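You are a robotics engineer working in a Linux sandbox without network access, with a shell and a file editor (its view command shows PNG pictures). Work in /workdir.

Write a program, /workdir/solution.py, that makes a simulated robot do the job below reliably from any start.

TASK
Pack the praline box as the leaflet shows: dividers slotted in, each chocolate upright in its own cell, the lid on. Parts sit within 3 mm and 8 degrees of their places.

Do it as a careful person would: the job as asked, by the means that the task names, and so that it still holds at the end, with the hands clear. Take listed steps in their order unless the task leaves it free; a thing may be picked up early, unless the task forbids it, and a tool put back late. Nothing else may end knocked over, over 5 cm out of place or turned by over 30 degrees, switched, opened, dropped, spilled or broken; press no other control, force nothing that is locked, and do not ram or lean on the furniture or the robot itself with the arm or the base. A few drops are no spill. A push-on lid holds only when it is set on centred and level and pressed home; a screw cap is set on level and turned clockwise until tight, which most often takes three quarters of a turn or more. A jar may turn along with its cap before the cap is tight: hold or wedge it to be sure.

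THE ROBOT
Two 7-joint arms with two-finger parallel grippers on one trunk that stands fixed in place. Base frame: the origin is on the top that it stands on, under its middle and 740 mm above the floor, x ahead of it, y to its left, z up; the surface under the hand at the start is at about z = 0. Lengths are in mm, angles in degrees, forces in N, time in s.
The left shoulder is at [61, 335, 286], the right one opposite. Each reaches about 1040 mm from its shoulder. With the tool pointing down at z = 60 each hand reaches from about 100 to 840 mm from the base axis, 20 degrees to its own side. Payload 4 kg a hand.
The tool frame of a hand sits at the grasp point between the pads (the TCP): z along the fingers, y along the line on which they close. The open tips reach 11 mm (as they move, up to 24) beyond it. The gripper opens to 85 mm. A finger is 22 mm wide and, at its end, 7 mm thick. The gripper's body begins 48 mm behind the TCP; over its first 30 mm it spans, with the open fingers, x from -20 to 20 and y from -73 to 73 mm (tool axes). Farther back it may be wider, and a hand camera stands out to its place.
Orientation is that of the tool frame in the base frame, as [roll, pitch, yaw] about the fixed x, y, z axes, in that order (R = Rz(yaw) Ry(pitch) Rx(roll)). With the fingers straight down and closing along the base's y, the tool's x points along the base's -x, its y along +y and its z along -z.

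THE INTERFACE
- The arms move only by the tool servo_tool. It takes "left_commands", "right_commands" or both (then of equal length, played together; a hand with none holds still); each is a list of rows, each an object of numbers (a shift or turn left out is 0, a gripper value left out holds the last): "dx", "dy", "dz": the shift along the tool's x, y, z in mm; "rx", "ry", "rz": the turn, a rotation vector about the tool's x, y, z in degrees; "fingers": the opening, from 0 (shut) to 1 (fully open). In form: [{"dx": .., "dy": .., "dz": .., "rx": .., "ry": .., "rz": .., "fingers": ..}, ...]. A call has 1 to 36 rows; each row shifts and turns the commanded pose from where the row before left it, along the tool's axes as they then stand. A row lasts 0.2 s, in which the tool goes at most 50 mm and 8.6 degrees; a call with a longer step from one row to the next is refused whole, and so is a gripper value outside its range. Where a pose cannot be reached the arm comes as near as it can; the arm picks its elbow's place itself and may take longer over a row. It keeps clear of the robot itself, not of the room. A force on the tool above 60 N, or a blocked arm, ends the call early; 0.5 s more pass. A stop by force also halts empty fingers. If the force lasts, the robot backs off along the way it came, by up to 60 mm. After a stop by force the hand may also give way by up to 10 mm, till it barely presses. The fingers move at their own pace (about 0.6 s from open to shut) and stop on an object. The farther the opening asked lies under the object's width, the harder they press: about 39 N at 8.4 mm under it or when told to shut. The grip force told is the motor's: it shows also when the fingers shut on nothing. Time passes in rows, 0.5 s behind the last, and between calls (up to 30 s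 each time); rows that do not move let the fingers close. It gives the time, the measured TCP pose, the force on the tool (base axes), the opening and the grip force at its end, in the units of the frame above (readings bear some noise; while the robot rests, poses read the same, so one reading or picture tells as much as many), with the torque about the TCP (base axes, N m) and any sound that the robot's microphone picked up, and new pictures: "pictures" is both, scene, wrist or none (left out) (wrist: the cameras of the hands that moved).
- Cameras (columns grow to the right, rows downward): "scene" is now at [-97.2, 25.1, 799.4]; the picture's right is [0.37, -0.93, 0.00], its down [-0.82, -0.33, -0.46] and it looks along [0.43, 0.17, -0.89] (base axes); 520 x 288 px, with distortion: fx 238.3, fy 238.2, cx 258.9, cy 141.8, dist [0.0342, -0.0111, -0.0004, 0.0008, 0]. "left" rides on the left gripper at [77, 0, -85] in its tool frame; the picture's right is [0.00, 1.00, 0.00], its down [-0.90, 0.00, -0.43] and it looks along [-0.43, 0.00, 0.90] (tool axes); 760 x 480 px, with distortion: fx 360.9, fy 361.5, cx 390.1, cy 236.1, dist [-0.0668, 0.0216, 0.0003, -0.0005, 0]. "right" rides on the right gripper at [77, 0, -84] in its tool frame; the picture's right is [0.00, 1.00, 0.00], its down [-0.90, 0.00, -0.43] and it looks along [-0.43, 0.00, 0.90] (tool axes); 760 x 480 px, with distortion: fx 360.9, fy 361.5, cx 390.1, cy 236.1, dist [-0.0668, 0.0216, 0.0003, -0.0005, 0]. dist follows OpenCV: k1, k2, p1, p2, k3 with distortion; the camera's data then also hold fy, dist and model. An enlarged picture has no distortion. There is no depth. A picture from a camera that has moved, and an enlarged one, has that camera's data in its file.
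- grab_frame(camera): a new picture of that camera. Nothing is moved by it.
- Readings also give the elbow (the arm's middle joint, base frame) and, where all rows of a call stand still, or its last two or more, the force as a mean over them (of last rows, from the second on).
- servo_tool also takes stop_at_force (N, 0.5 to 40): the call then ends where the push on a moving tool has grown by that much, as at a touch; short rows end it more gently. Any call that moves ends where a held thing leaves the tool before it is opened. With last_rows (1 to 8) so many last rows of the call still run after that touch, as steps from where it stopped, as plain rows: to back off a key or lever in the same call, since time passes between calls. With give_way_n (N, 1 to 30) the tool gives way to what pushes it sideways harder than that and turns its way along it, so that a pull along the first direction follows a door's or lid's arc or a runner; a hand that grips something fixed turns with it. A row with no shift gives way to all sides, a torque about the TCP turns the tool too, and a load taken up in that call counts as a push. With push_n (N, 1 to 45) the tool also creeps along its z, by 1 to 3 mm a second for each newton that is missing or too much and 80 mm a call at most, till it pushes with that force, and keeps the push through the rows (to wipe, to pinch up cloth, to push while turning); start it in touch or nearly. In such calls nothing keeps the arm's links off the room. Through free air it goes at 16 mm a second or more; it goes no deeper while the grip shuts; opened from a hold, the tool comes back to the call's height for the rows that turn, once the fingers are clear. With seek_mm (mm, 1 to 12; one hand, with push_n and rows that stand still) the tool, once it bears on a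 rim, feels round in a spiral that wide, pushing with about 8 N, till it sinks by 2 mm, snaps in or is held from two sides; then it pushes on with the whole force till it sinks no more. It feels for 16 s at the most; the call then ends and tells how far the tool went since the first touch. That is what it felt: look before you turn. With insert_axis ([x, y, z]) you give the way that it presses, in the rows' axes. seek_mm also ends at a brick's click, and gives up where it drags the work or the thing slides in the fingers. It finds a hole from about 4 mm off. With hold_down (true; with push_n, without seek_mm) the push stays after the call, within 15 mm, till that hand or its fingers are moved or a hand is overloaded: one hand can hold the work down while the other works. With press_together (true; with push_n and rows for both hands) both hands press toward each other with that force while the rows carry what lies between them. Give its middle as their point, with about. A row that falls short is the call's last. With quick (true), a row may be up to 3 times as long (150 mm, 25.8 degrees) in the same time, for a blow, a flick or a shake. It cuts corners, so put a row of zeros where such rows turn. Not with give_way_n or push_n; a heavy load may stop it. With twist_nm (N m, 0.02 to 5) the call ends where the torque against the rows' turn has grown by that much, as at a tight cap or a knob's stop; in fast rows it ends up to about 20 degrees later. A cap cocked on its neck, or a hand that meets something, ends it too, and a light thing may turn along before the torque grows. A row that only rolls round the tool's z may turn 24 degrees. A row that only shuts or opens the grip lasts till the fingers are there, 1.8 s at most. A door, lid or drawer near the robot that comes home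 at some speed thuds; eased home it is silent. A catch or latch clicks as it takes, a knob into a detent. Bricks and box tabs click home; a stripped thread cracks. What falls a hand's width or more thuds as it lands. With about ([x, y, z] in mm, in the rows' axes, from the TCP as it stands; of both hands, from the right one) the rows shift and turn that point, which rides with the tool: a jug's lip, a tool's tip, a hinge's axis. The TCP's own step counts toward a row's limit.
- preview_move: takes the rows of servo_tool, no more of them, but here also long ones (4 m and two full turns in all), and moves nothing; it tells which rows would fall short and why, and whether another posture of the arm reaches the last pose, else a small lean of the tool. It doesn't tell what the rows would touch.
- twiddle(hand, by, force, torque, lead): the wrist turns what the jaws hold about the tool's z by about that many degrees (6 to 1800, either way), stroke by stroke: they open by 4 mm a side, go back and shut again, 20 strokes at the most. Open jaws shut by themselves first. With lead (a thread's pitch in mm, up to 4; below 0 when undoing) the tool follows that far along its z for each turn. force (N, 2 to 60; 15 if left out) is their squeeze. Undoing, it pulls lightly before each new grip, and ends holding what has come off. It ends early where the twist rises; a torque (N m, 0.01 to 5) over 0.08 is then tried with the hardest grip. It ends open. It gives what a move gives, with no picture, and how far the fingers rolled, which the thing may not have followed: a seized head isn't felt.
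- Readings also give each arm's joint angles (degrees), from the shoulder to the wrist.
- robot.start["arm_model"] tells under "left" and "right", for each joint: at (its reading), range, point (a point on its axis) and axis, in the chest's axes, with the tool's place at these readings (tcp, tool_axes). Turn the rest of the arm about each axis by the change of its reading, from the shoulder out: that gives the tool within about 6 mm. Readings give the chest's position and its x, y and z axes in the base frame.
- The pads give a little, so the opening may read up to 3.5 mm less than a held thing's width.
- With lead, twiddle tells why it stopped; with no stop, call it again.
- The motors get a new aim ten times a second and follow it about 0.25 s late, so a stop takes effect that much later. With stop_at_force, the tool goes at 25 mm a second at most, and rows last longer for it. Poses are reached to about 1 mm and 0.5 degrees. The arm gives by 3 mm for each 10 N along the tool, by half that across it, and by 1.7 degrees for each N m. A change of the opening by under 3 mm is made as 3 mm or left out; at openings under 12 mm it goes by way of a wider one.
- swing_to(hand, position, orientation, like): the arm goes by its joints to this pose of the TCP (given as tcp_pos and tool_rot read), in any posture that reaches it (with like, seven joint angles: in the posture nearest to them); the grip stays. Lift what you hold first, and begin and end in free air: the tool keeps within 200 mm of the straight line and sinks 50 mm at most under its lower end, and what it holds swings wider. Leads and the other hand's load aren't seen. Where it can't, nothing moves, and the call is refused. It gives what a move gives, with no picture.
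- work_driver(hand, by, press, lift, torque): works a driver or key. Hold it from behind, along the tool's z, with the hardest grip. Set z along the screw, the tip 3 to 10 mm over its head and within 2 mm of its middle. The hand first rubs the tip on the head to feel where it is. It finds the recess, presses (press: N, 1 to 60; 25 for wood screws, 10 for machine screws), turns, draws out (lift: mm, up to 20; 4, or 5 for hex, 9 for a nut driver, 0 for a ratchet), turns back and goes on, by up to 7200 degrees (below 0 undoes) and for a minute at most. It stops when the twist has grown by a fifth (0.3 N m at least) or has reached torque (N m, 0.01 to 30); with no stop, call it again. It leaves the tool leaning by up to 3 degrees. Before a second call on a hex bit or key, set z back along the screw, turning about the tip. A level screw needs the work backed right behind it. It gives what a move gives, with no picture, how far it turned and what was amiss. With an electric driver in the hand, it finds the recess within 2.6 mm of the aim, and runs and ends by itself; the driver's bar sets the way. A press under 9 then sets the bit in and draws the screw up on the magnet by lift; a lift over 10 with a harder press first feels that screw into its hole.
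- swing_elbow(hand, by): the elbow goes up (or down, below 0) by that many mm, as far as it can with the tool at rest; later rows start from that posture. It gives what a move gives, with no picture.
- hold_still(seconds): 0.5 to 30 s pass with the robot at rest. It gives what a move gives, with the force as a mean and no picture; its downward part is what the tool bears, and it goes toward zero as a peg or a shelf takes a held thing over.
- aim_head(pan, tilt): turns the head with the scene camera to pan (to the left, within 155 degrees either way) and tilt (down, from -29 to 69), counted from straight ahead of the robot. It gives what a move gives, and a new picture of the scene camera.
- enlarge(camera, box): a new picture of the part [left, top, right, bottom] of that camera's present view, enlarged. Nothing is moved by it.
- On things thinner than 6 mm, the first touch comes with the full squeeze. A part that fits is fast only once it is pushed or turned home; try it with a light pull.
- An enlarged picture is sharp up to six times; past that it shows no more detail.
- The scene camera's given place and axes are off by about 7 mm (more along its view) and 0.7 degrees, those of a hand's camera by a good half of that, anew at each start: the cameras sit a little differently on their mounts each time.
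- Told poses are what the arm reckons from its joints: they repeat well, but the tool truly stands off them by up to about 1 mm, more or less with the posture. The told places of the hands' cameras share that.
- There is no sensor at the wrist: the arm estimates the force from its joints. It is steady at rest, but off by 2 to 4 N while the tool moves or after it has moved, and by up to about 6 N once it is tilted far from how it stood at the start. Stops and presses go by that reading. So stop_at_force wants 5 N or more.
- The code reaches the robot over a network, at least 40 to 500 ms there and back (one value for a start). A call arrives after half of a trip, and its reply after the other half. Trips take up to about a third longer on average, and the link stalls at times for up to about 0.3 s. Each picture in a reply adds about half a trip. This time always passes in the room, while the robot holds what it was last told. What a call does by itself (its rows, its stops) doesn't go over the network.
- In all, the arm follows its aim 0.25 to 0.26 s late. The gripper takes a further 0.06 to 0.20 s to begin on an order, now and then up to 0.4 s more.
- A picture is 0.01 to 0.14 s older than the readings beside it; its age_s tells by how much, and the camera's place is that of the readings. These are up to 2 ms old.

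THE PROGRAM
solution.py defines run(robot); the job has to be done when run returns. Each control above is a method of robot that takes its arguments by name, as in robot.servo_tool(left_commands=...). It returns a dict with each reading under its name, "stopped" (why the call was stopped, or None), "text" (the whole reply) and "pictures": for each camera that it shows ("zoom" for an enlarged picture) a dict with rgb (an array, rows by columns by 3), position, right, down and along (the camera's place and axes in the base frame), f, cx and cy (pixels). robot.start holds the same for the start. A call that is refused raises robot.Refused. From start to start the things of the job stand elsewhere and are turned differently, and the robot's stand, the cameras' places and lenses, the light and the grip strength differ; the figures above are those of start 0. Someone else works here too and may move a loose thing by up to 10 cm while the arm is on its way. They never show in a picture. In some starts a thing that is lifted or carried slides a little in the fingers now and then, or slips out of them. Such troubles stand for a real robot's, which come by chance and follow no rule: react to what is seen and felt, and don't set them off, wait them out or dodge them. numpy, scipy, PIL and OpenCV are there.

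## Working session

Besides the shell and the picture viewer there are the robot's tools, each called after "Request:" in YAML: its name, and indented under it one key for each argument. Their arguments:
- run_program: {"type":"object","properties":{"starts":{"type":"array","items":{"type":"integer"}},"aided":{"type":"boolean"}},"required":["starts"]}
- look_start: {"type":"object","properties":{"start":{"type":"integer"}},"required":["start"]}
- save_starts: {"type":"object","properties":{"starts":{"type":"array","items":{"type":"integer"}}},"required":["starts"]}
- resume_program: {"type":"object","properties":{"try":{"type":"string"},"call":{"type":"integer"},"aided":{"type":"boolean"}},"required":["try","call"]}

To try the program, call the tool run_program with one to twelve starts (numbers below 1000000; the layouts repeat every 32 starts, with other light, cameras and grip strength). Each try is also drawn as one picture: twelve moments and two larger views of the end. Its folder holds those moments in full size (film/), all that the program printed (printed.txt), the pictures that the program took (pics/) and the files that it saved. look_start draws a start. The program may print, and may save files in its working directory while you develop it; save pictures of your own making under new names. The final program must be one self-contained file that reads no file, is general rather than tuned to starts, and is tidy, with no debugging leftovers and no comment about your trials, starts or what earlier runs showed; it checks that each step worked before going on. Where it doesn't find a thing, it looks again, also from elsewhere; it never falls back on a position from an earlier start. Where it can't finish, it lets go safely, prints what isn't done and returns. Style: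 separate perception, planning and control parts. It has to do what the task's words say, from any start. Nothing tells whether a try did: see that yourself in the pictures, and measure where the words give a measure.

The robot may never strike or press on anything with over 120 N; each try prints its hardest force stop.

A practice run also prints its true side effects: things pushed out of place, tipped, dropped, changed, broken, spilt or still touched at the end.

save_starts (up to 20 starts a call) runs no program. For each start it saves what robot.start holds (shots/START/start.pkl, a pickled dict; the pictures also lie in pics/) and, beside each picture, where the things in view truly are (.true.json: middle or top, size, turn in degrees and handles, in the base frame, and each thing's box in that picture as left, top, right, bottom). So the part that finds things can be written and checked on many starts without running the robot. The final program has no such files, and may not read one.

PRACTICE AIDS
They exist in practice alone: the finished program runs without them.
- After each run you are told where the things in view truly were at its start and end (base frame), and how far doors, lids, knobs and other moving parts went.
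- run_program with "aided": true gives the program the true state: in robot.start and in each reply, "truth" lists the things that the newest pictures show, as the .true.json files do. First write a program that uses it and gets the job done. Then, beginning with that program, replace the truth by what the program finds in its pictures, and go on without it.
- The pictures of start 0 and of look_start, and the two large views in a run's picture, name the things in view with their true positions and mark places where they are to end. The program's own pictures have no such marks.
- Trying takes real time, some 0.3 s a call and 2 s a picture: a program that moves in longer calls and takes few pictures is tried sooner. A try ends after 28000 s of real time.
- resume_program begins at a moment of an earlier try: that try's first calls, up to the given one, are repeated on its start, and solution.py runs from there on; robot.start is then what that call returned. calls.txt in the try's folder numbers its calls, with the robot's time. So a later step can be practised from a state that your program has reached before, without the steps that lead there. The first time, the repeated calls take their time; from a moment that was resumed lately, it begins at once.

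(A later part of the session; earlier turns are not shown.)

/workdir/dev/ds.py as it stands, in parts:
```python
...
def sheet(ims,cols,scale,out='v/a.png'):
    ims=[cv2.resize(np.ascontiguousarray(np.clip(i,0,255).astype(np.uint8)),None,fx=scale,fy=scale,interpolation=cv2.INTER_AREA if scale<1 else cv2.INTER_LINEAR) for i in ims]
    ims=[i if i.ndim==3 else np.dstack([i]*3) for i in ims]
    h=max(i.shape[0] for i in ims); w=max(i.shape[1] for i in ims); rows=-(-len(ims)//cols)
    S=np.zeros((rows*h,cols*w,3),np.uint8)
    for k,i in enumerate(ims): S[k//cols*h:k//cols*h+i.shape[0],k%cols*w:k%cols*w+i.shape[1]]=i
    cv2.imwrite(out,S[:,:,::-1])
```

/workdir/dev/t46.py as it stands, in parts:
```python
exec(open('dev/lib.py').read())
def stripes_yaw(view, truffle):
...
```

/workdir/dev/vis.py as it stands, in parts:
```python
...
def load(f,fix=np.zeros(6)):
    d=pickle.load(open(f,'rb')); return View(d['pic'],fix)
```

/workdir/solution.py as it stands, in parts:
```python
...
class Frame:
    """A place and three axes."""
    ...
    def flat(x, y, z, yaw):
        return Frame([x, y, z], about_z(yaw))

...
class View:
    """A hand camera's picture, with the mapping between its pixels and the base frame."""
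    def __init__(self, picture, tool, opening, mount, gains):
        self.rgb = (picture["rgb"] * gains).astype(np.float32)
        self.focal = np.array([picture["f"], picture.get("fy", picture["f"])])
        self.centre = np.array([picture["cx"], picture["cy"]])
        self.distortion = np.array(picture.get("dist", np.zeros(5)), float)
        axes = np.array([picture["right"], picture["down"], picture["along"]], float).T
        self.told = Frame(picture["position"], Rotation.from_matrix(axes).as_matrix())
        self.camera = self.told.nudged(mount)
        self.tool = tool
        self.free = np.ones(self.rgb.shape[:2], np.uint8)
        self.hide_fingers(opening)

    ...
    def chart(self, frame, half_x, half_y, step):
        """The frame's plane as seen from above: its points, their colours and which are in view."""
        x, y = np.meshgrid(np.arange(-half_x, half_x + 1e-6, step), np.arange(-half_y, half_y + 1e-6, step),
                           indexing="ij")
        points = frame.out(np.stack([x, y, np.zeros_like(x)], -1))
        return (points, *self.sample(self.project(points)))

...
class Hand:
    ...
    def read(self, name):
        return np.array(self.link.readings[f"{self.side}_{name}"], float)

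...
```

Request:
run_program:
  starts: [204,205,206,207,208,209,210,211,212,213,214,215]

```text
start 204: the program ran to its end; ended at 964 s after 569 calls; force stops 0; side effects: none; picture: runs/055_start204/film.png
truly, at the start (base frame, mm): long divider strip middle [159.0, 531.0, 22.0], turned -93.0 degrees; long divider strip middle [192.0, 529.0, 22.0], turned -93.0 degrees; short divider strip middle [225.0, 527.0, 22.0], turned -93.0 degrees; short divider strip middle [257.0, 525.0, 22.0], turned -93.0 degrees; ribboned lid middle [360.0, 519.0, 38.0], turned -93.0 degrees; cherry bonbon middle [231.0, -12.0, 16.0], turned -92.0 degrees; pistachio praline middle [225.0, -171.0, 16.0], turned -52.0 degrees; white truffle middle [228.0, -91.0, 16.0], turned -12.0 degrees; hazelnut praline middle [308.0, -94.0, 16.0], turned 28.0 degrees; foil bonbon middle [305.0, -174.0, 16.0], turned 68.0 degrees; hazelnut praline middle [311.0, -14.0, 16.0], turned 108.0 degrees; white truffle middle [158.0, -89.0, 16.0], turned 148.0 degrees; pistachio praline middle [155.0, -169.0, 16.0], turned -172.0 degrees; cherry bonbon middle [161.0, -9.0, 16.0], turned -132.0 degrees; praline box middle [325.0, 185.0, 34.0], turned -90.0 degrees; packing jig middle [325.0, 185.0, 13.0], turned -90.0 degrees
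truly, at the end (base frame, mm): ribboned lid middle [326.0, 184.0, 52.0], turned 90.0 degrees; divider board middle [292.0, 523.0, 10.0], turned -94.0 degrees
The box is packed.

start 205: the program ran to its end; ended at 834 s after 461 calls; force stops 0; side effects: none; picture: runs/055_start205/film.png
truly, at the start (base frame, mm): long divider strip middle [216.0, 384.0, 22.0], turned -86.0 degrees; long divider strip middle [248.0, 387.0, 22.0], turned -86.0 degrees; short divider strip middle [281.0, 389.0, 22.0], turned -86.0 degrees; short divider strip middle [314.0, 391.0, 22.0], turned -86.0 degrees; ribboned lid middle [417.0, 399.0, 38.0], turned -86.0 degrees; cherry bonbon middle [316.0, -178.0, 16.0], turned -108.0 degrees; pistachio praline middle [267.0, -330.0, 16.0], turned -68.0 degrees; white truffle middle [291.0, -254.0, 16.0], turned -28.0 degrees; hazelnut praline middle [367.0, -279.0, 16.0], turned 12.0 degrees; foil bonbon middle [343.0, -355.0, 16.0], turned 52.0 degrees; hazelnut praline middle [392.0, -203.0, 16.0], turned 92.0 degrees; white truffle middle [225.0, -233.0, 16.0], turned 132.0 degrees; pistachio praline middle [200.0, -309.0, 16.0], turned 172.0 degrees; cherry bonbon middle [249.0, -157.0, 16.0], turned -148.0 degrees; praline box middle [325.0, 85.0, 34.0], turned -90.0 degrees; packing jig middle [325.0, 85.0, 13.0], turned -90.0 degrees
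truly, at the end (base frame, mm): ribboned lid middle [326.0, 85.0, 52.0], turned -90.0 degrees
pistachio praline: the fingers closed on nothing
The box is packed.

start 206: the program ran to its end; ended at 701 s after 464 calls; force stops 0; side effects: none; picture: runs/055_start206/film.png
truly, at the start (base frame, mm): long divider strip middle [201.0, 313.0, 22.0], turned -94.0 degrees; long divider strip middle [234.0, 311.0, 22.0], turned -94.0 degrees; short divider strip middle [267.0, 309.0, 22.0], turned -94.0 degrees; short divider strip middle [300.0, 306.0, 22.0], turned -94.0 degrees; ribboned lid middle [403.0, 300.0, 38.0], turned -94.0 degrees; cherry bonbon middle [292.0, -262.0, 16.0], turned -95.0 degrees; pistachio praline middle [278.0, -422.0, 16.0], turned -55.0 degrees; white truffle middle [285.0, -342.0, 16.0], turned -15.0 degrees; hazelnut praline middle [364.0, -349.0, 16.0], turned 25.0 degrees; foil bonbon middle [357.0, -429.0, 16.0], turned 65.0 degrees; hazelnut praline middle [372.0, -270.0, 16.0], turned 105.0 degrees; white truffle middle [215.0, -336.0, 16.0], turned 145.0 degrees; pistachio praline middle [208.0, -416.0, 16.0], turned -175.0 degrees; cherry bonbon middle [222.0, -256.0, 16.0], turned -135.0 degrees; praline leaflet middle [617.0, 16.0, 133.0], turned -88.0 degrees; praline tray middle [305.0, -344.0, 6.0], turned -95.0 degrees
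truly, at the end (base frame, mm): ribboned lid middle [326.0, -16.0, 52.0], turned 90.0 degrees
The box is packed.

start 207: the program ran to its end; ended at 911 s after 550 calls; force stops 0; side effects: none; picture: runs/055_start207/film.png
truly, at the start (base frame, mm): long divider strip middle [151.0, 62.0, 22.0], turned -88.0 degrees; long divider strip middle [184.0, 63.0, 22.0], turned -88.0 degrees; short divider strip middle [217.0, 65.0, 22.0], turned -88.0 degrees; short divider strip middle [250.0, 66.0, 22.0], turned -88.0 degrees; ribboned lid middle [353.0, 70.0, 38.0], turned -88.0 degrees; cherry bonbon middle [253.0, -460.0, 16.0], turned -79.0 degrees; pistachio praline middle [282.0, -617.0, 16.0], turned -39.0 degrees; white truffle middle [268.0, -539.0, 16.0], turned 1.0 degrees; hazelnut praline middle [346.0, -524.0, 16.0], turned 41.0 degrees; foil bonbon middle [361.0, -603.0, 16.0], turned 81.0 degrees; hazelnut praline middle [331.0, -445.0, 16.0], turned 121.0 degrees; praline leaflet middle [591.0, -171.0, 133.0], turned -85.0 degrees; praline tray middle [287.0, -535.0, 6.0], turned -79.0 degrees; praline box middle [325.0, -215.0, 34.0], turned -90.0 degrees; divider board middle [284.0, 68.0, 10.0], turned -88.0 degrees; packing jig middle [325.0, -215.0, 13.0], turned -90.0 degrees
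truly, at the end (base frame, mm): ribboned lid middle [327.0, -215.0, 52.0], turned 90.0 degrees; praline tray middle [287.0, -535.0, 6.0], turned -79.0 degrees
The box is packed.

start 208: the program ran to its end; ended at 928 s after 578 calls; force stops 0; side effects: none; picture: runs/055_start208/film.png
truly, at the start (base frame, mm): long divider strip middle [130.0, 85.0, 22.0], turned -79.0 degrees; long divider strip middle [162.0, 91.0, 22.0], turned -79.0 degrees; short divider strip middle [195.0, 98.0, 22.0], turned -79.0 degrees; short divider strip middle [227.0, 104.0, 22.0], turned -79.0 degrees; ribboned lid middle [328.0, 125.0, 38.0], turned -79.0 degrees; cherry bonbon middle [298.0, -481.0, 16.0], turned -84.0 degrees; pistachio praline middle [315.0, -640.0, 16.0], turned -44.0 degrees; white truffle middle [306.0, -561.0, 16.0], turned -4.0 degrees; hazelnut praline middle [386.0, -552.0, 16.0], turned 36.0 degrees; foil bonbon middle [394.0, -631.0, 16.0], turned 76.0 degrees; hazelnut praline middle [377.0, -472.0, 16.0], turned 116.0 degrees; white truffle middle [237.0, -568.0, 16.0], turned 156.0 degrees; pistachio praline middle [245.0, -648.0, 16.0], turned -164.0 degrees; cherry bonbon middle [228.0, -489.0, 16.0], turned -124.0 degrees; praline leaflet middle [563.0, -147.0, 133.0], turned -92.0 degrees; praline tray middle [326.0, -558.0, 6.0], turned -84.0 degrees
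truly, at the end (base frame, mm): ribboned lid middle [326.0, -215.0, 52.0], turned 90.0 degrees; praline tray middle [326.0, -558.0, 6.0], turned -84.0 degrees
short divider: it slipped out of the fingers
foil praline: the fingers closed on nothing
lid: it slipped out of the fingers
The box is packed.

start 209: the program ran to its end; ended at 752 s after 418 calls; force stops 0; side effects: none; picture: runs/055_start209/film.png
truly, at the start (base frame, mm): long divider strip middle [222.0, 478.0, 22.0], turned -80.0 degrees; short divider strip middle [255.0, 483.0, 22.0], turned -80.0 degrees; short divider strip middle [287.0, 489.0, 22.0], turned -80.0 degrees; ribboned lid middle [389.0, 506.0, 38.0], turned -80.0 degrees; cherry bonbon middle [195.0, -48.0, 16.0], turned -92.0 degrees; pistachio praline middle [190.0, -208.0, 16.0], turned -52.0 degrees; white truffle middle [192.0, -128.0, 16.0], turned -12.0 degrees; hazelnut praline middle [272.0, -130.0, 16.0], turned 28.0 degrees; foil bonbon middle [270.0, -210.0, 16.0], turned 68.0 degrees; hazelnut praline middle [275.0, -50.0, 16.0], turned 108.0 degrees; white truffle middle [122.0, -126.0, 16.0], turned 148.0 degrees; pistachio praline middle [120.0, -206.0, 16.0], turned -172.0 degrees; cherry bonbon middle [125.0, -46.0, 16.0], turned -132.0 degrees; divider board middle [321.0, 494.0, 10.0], turned -80.0 degrees; praline box middle [325.0, 185.0, 34.0], turned -90.0 degrees; packing jig middle [325.0, 185.0, 13.0], turned -90.0 degrees
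truly, at the end (base frame, mm): ribboned lid middle [326.0, 184.0, 52.0], turned -90.0 degrees; divider board middle [321.0, 494.0, 10.0], turned -80.0 degrees
The box is packed.

start 210: the program ran to its end; ended at 748 s after 410 calls; force stops 0; side effects: none; picture: runs/055_start210/film.png
truly, at the start (base frame, mm): long divider strip middle [202.0, 350.0, 22.0], turned -90.0 degrees; long divider strip middle [235.0, 351.0, 22.0], turned -90.0 degrees; short divider strip middle [268.0, 351.0, 22.0], turned -90.0 degrees; short divider strip middle [301.0, 351.0, 22.0], turned -90.0 degrees; ribboned lid middle [404.0, 352.0, 38.0], turned -90.0 degrees; cherry bonbon middle [327.0, -193.0, 16.0], turned -104.0 degrees; pistachio praline middle [288.0, -348.0, 16.0], turned -64.0 degrees; white truffle middle [308.0, -271.0, 16.0], turned -24.0 degrees; hazelnut praline middle [385.0, -290.0, 16.0], turned 16.0 degrees; foil bonbon middle [366.0, -368.0, 16.0], turned 56.0 degrees; hazelnut praline middle [405.0, -213.0, 16.0], turned 96.0 degrees; white truffle middle [240.0, -253.0, 16.0], turned 136.0 degrees; pistachio praline middle [220.0, -331.0, 16.0], turned 176.0 degrees; cherry bonbon middle [259.0, -176.0, 16.0], turned -144.0 degrees; praline leaflet middle [629.0, 35.0, 133.0], turned -90.0 degrees; praline box middle [325.0, 35.0, 34.0], turned -90.0 degrees
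truly, at the end (base frame, mm): ribboned lid middle [325.0, 35.0, 52.0], turned -90.0 degrees
The box is packed.

start 211: the program ran to its end; ended at 689 s after 443 calls; force stops 0; side effects: none; picture: runs/055_start211/film.png
truly, at the start (base frame, mm): short divider strip middle [227.0, 473.0, 22.0], turned -78.0 degrees; short divider strip middle [259.0, 480.0, 22.0], turned -78.0 degrees; ribboned lid middle [360.0, 501.0, 38.0], turned -78.0 degrees; cherry bonbon middle [245.0, -20.0, 16.0], turned -87.0 degrees; pistachio praline middle [254.0, -180.0, 16.0], turned -47.0 degrees; white truffle middle [250.0, -100.0, 16.0], turned -7.0 degrees; hazelnut praline middle [329.0, -96.0, 16.0], turned 33.0 degrees; foil bonbon middle [334.0, -175.0, 16.0], turned 73.0 degrees; hazelnut praline middle [325.0, -16.0, 16.0], turned 113.0 degrees; white truffle middle [180.0, -105.0, 16.0], turned 153.0 degrees; pistachio praline middle [184.0, -184.0, 16.0], turned -167.0 degrees; cherry bonbon middle [175.0, -25.0, 16.0], turned -127.0 degrees; praline tray middle [269.0, -99.0, 6.0], turned -87.0 degrees; praline box middle [325.0, 185.0, 34.0], turned -90.0 degrees; praline leaflet middle [606.0, 129.0, 133.0], turned -88.0 degrees; packing jig middle [325.0, 185.0, 13.0], turned -90.0 degrees
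truly, at the end (base frame, mm): ribboned lid middle [324.0, 186.0, 52.0], turned -90.0 degrees; divider board middle [293.0, 487.0, 10.0], turned -78.0 degrees
The box is packed.

start 212: the program ran to its end; ended at 693 s after 419 calls; force stops 0; side effects: none; picture: runs/055_start212/film.png
truly, at the start (base frame, mm): ribboned lid middle [256.0, 548.0, 38.0], turned -107.0 degrees; cherry bonbon middle [282.0, -23.0, 16.0], turned -102.0 degrees; pistachio praline middle [250.0, -179.0, 16.0], turned -62.0 degrees; white truffle middle [266.0, -101.0, 16.0], turned -22.0 degrees; hazelnut praline middle [344.0, -117.0, 16.0], turned 18.0 degrees; foil bonbon middle [328.0, -196.0, 16.0], turned 58.0 degrees; hazelnut praline middle [361.0, -39.0, 16.0], turned 98.0 degrees; white truffle middle [198.0, -87.0, 16.0], turned 138.0 degrees; pistachio praline middle [181.0, -165.0, 16.0], turned 178.0 degrees; cherry bonbon middle [214.0, -8.0, 16.0], turned -142.0 degrees; praline tray middle [286.0, -105.0, 6.0], turned -102.0 degrees; praline leaflet middle [579.0, 235.0, 133.0], turned -90.0 degrees; praline box middle [275.0, 235.0, 34.0], turned -90.0 degrees; packing jig middle [275.0, 235.0, 13.0], turned -90.0 degrees; divider board middle [190.0, 568.0, 10.0], turned -107.0 degrees
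truly, at the end (base frame, mm): ribboned lid middle [275.0, 232.0, 52.0], turned 90.0 degrees; divider board middle [191.0, 568.0, 10.0], turned -107.0 degrees; mould cup board middle [295.0, -920.0, 10.0], turned -90.0 degrees
The box is packed.

start 213: the program ran to its end; ended at 1455 s after 794 calls; force stops 0; side effects: none; picture: runs/055_start213/film.png
truly, at the start (base frame, mm): long divider strip middle [143.0, 130.0, 22.0], turned -93.0 degrees; long divider strip middle [176.0, 129.0, 22.0], turned -93.0 degrees; short divider strip middle [209.0, 128.0, 22.0], turned -93.0 degrees; short divider strip middle [241.0, 126.0, 22.0], turned -93.0 degrees; ribboned lid middle [344.0, 122.0, 38.0], turned -93.0 degrees; cherry bonbon middle [245.0, -454.0, 16.0], turned -93.0 degrees; pistachio praline middle [238.0, -614.0, 16.0], turned -53.0 degrees; white truffle middle [242.0, -534.0, 16.0], turned -13.0 degrees; hazelnut praline middle [322.0, -538.0, 16.0], turned 27.0 degrees; foil bonbon middle [318.0, -618.0, 16.0], turned 67.0 degrees; hazelnut praline middle [325.0, -458.0, 16.0], turned 107.0 degrees; white truffle middle [172.0, -531.0, 16.0], turned 147.0 degrees; pistachio praline middle [168.0, -611.0, 16.0], turned -173.0 degrees; cherry bonbon middle [175.0, -451.0, 16.0], turned -133.0 degrees; praline leaflet middle [563.0, -192.0, 133.0], turned -93.0 degrees; praline tray middle [262.0, -535.0, 6.0], turned -93.0 degrees
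truly, at the end (base frame, mm): ribboned lid middle [327.0, -214.0, 52.0], turned 90.0 degrees; praline tray middle [262.0, -535.0, 6.0], turned -93.0 degrees; fountain parts board middle [120.0, 940.0, 10.0], turned -90.0 degrees
white praline: it stays off the middle of its cell
Not done: the turn of a white praline.

start 214: the program ran to its end; ended at 642 s after 396 calls; force stops 0; side effects: none; picture: runs/055_start214/film.png
truly, at the start (base frame, mm): long divider strip middle [195.0, 281.0, 22.0], turned -84.0 degrees; long divider strip middle [227.0, 285.0, 22.0], turned -84.0 degrees; short divider strip middle [260.0, 288.0, 22.0], turned -84.0 degrees; short divider strip middle [293.0, 292.0, 22.0], turned -84.0 degrees; ribboned lid middle [395.0, 304.0, 38.0], turned -84.0 degrees; cherry bonbon middle [309.0, -230.0, 16.0], turned -96.0 degrees; pistachio praline middle [293.0, -389.0, 16.0], turned -56.0 degrees; white truffle middle [301.0, -309.0, 16.0], turned -16.0 degrees; hazelnut praline middle [380.0, -317.0, 16.0], turned 24.0 degrees; foil bonbon middle [372.0, -397.0, 16.0], turned 64.0 degrees; hazelnut praline middle [389.0, -238.0, 16.0], turned 104.0 degrees; white truffle middle [231.0, -302.0, 16.0], turned 144.0 degrees; pistachio praline middle [223.0, -381.0, 16.0], turned -176.0 degrees; cherry bonbon middle [240.0, -222.0, 16.0], turned -136.0 degrees; praline leaflet middle [610.0, -59.0, 133.0], turned -92.0 degrees; praline box middle [325.0, -15.0, 34.0], turned -90.0 degrees
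truly, at the end (base frame, mm): ribboned lid middle [326.0, -17.0, 52.0], turned -90.0 degrees
The box is packed.

start 215: the program ran to its end; ended at 740 s after 506 calls; force stops 0; side effects: none; picture: runs/055_start215/film.png
truly, at the start (base frame, mm): long divider strip middle [209.0, 388.0, 22.0], turned -84.0 degrees; long divider strip middle [242.0, 391.0, 22.0], turned -84.0 degrees; short divider strip middle [275.0, 394.0, 22.0], turned -84.0 degrees; short divider strip middle [308.0, 397.0, 22.0], turned -84.0 degrees; ribboned lid middle [410.0, 407.0, 38.0], turned -84.0 degrees; cherry bonbon middle [286.0, -166.0, 16.0], turned -74.0 degrees; pistachio praline middle [331.0, -319.0, 16.0], turned -34.0 degrees; white truffle middle [309.0, -242.0, 16.0], turned 6.0 degrees; hazelnut praline middle [385.0, -220.0, 16.0], turned 46.0 degrees; foil bonbon middle [408.0, -297.0, 16.0], turned 86.0 degrees; hazelnut praline middle [363.0, -143.0, 16.0], turned 126.0 degrees; white truffle middle [241.0, -262.0, 16.0], turned 166.0 degrees; pistachio praline middle [264.0, -339.0, 16.0], turned -154.0 degrees; cherry bonbon middle [219.0, -185.0, 16.0], turned -114.0 degrees; praline leaflet middle [629.0, 85.0, 133.0], turned -90.0 degrees; praline box middle [325.0, 85.0, 34.0], turned -90.0 degrees
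truly, at the end (base frame, mm): ribboned lid middle [326.0, 85.0, 52.0], turned -90.0 degrees; divider board middle [342.0, 401.0, 10.0], turned -84.0 degrees
The box is packed.
```

```bash
cd /workdir && md5sum solution.py && cat > dev/t47.py <<'E'
import sys,glob,json,os
exec(open('dev/lib.py').read())
run=sys.argv[1]; box=np.array(list(map(float,sys.argv[2:4])))
lo,hi=int(sys.argv[4]),int(sys.argv[5])
F=sorted(glob.glob(f'runs/{run}/pics/*.json'),key=lambda f:int(os.path.basename(f).split('_')[0]))
ims=[]
for f in F:
    n=int(os.path.basename(f).split('_')[0])
    if not lo<=n<=hi or 'scene' in f: continue
    j=json.load(open(f)); rgb=cv2.imread(f[:-5]+'.png')[:,:,::-1]
    if j['position'][2]<205: continue
    v=View({**j,'rgb':rgb},Frame([0,0,2000]),85,np.zeros(6),np.ones(3))
    v.free[:]=1
    _,c,seen=v.chart(Frame.flat(*box,42,0),78,82,0.8)
    im=np.ascontiguousarray(c[::-1,::-1].clip(0,255).astype(np.uint8))
    cv2.putText(im,os.path.basename(f)[:5],(2,14),0,0.5,(255,0,0),2); ims.append(im)
print(len(ims)); k=max(1,-(-len(ims)//35)); sheet(ims[::k],7,1.0,'v/a.png')
E
python3 dev/t47.py 055_start213 326 -215 380 860
```

```text
82153b3216f084e735eec14f79bba72e  solution.py
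68
```

```bash
cd /workdir && md5sum solution.py dev/final_v2.py && wc -l src/*.py && ls runs | tail -15
```

```text
82153b3216f084e735eec14f79bba72e  solution.py
82153b3216f084e735eec14f79bba72e  dev/final_v2.py
   155 src/a_head.py
   164 src/b1_view.py
    48 src/b2_box.py
   290 src/b3_parts.py
    56 src/b4_sight.py
   180 src/b5_stray.py
   113 src/c_arm.py
   300 src/d_plan.py
   220 src/e_hand.py
   617 src/f_pack.py
  2143 total
054_start169
054_start170
054_start182
055_start204
055_start205
055_start206
055_start207
055_start208
055_start209
055_start210
055_start211
055_start212
055_start213
055_start214
055_start215
```

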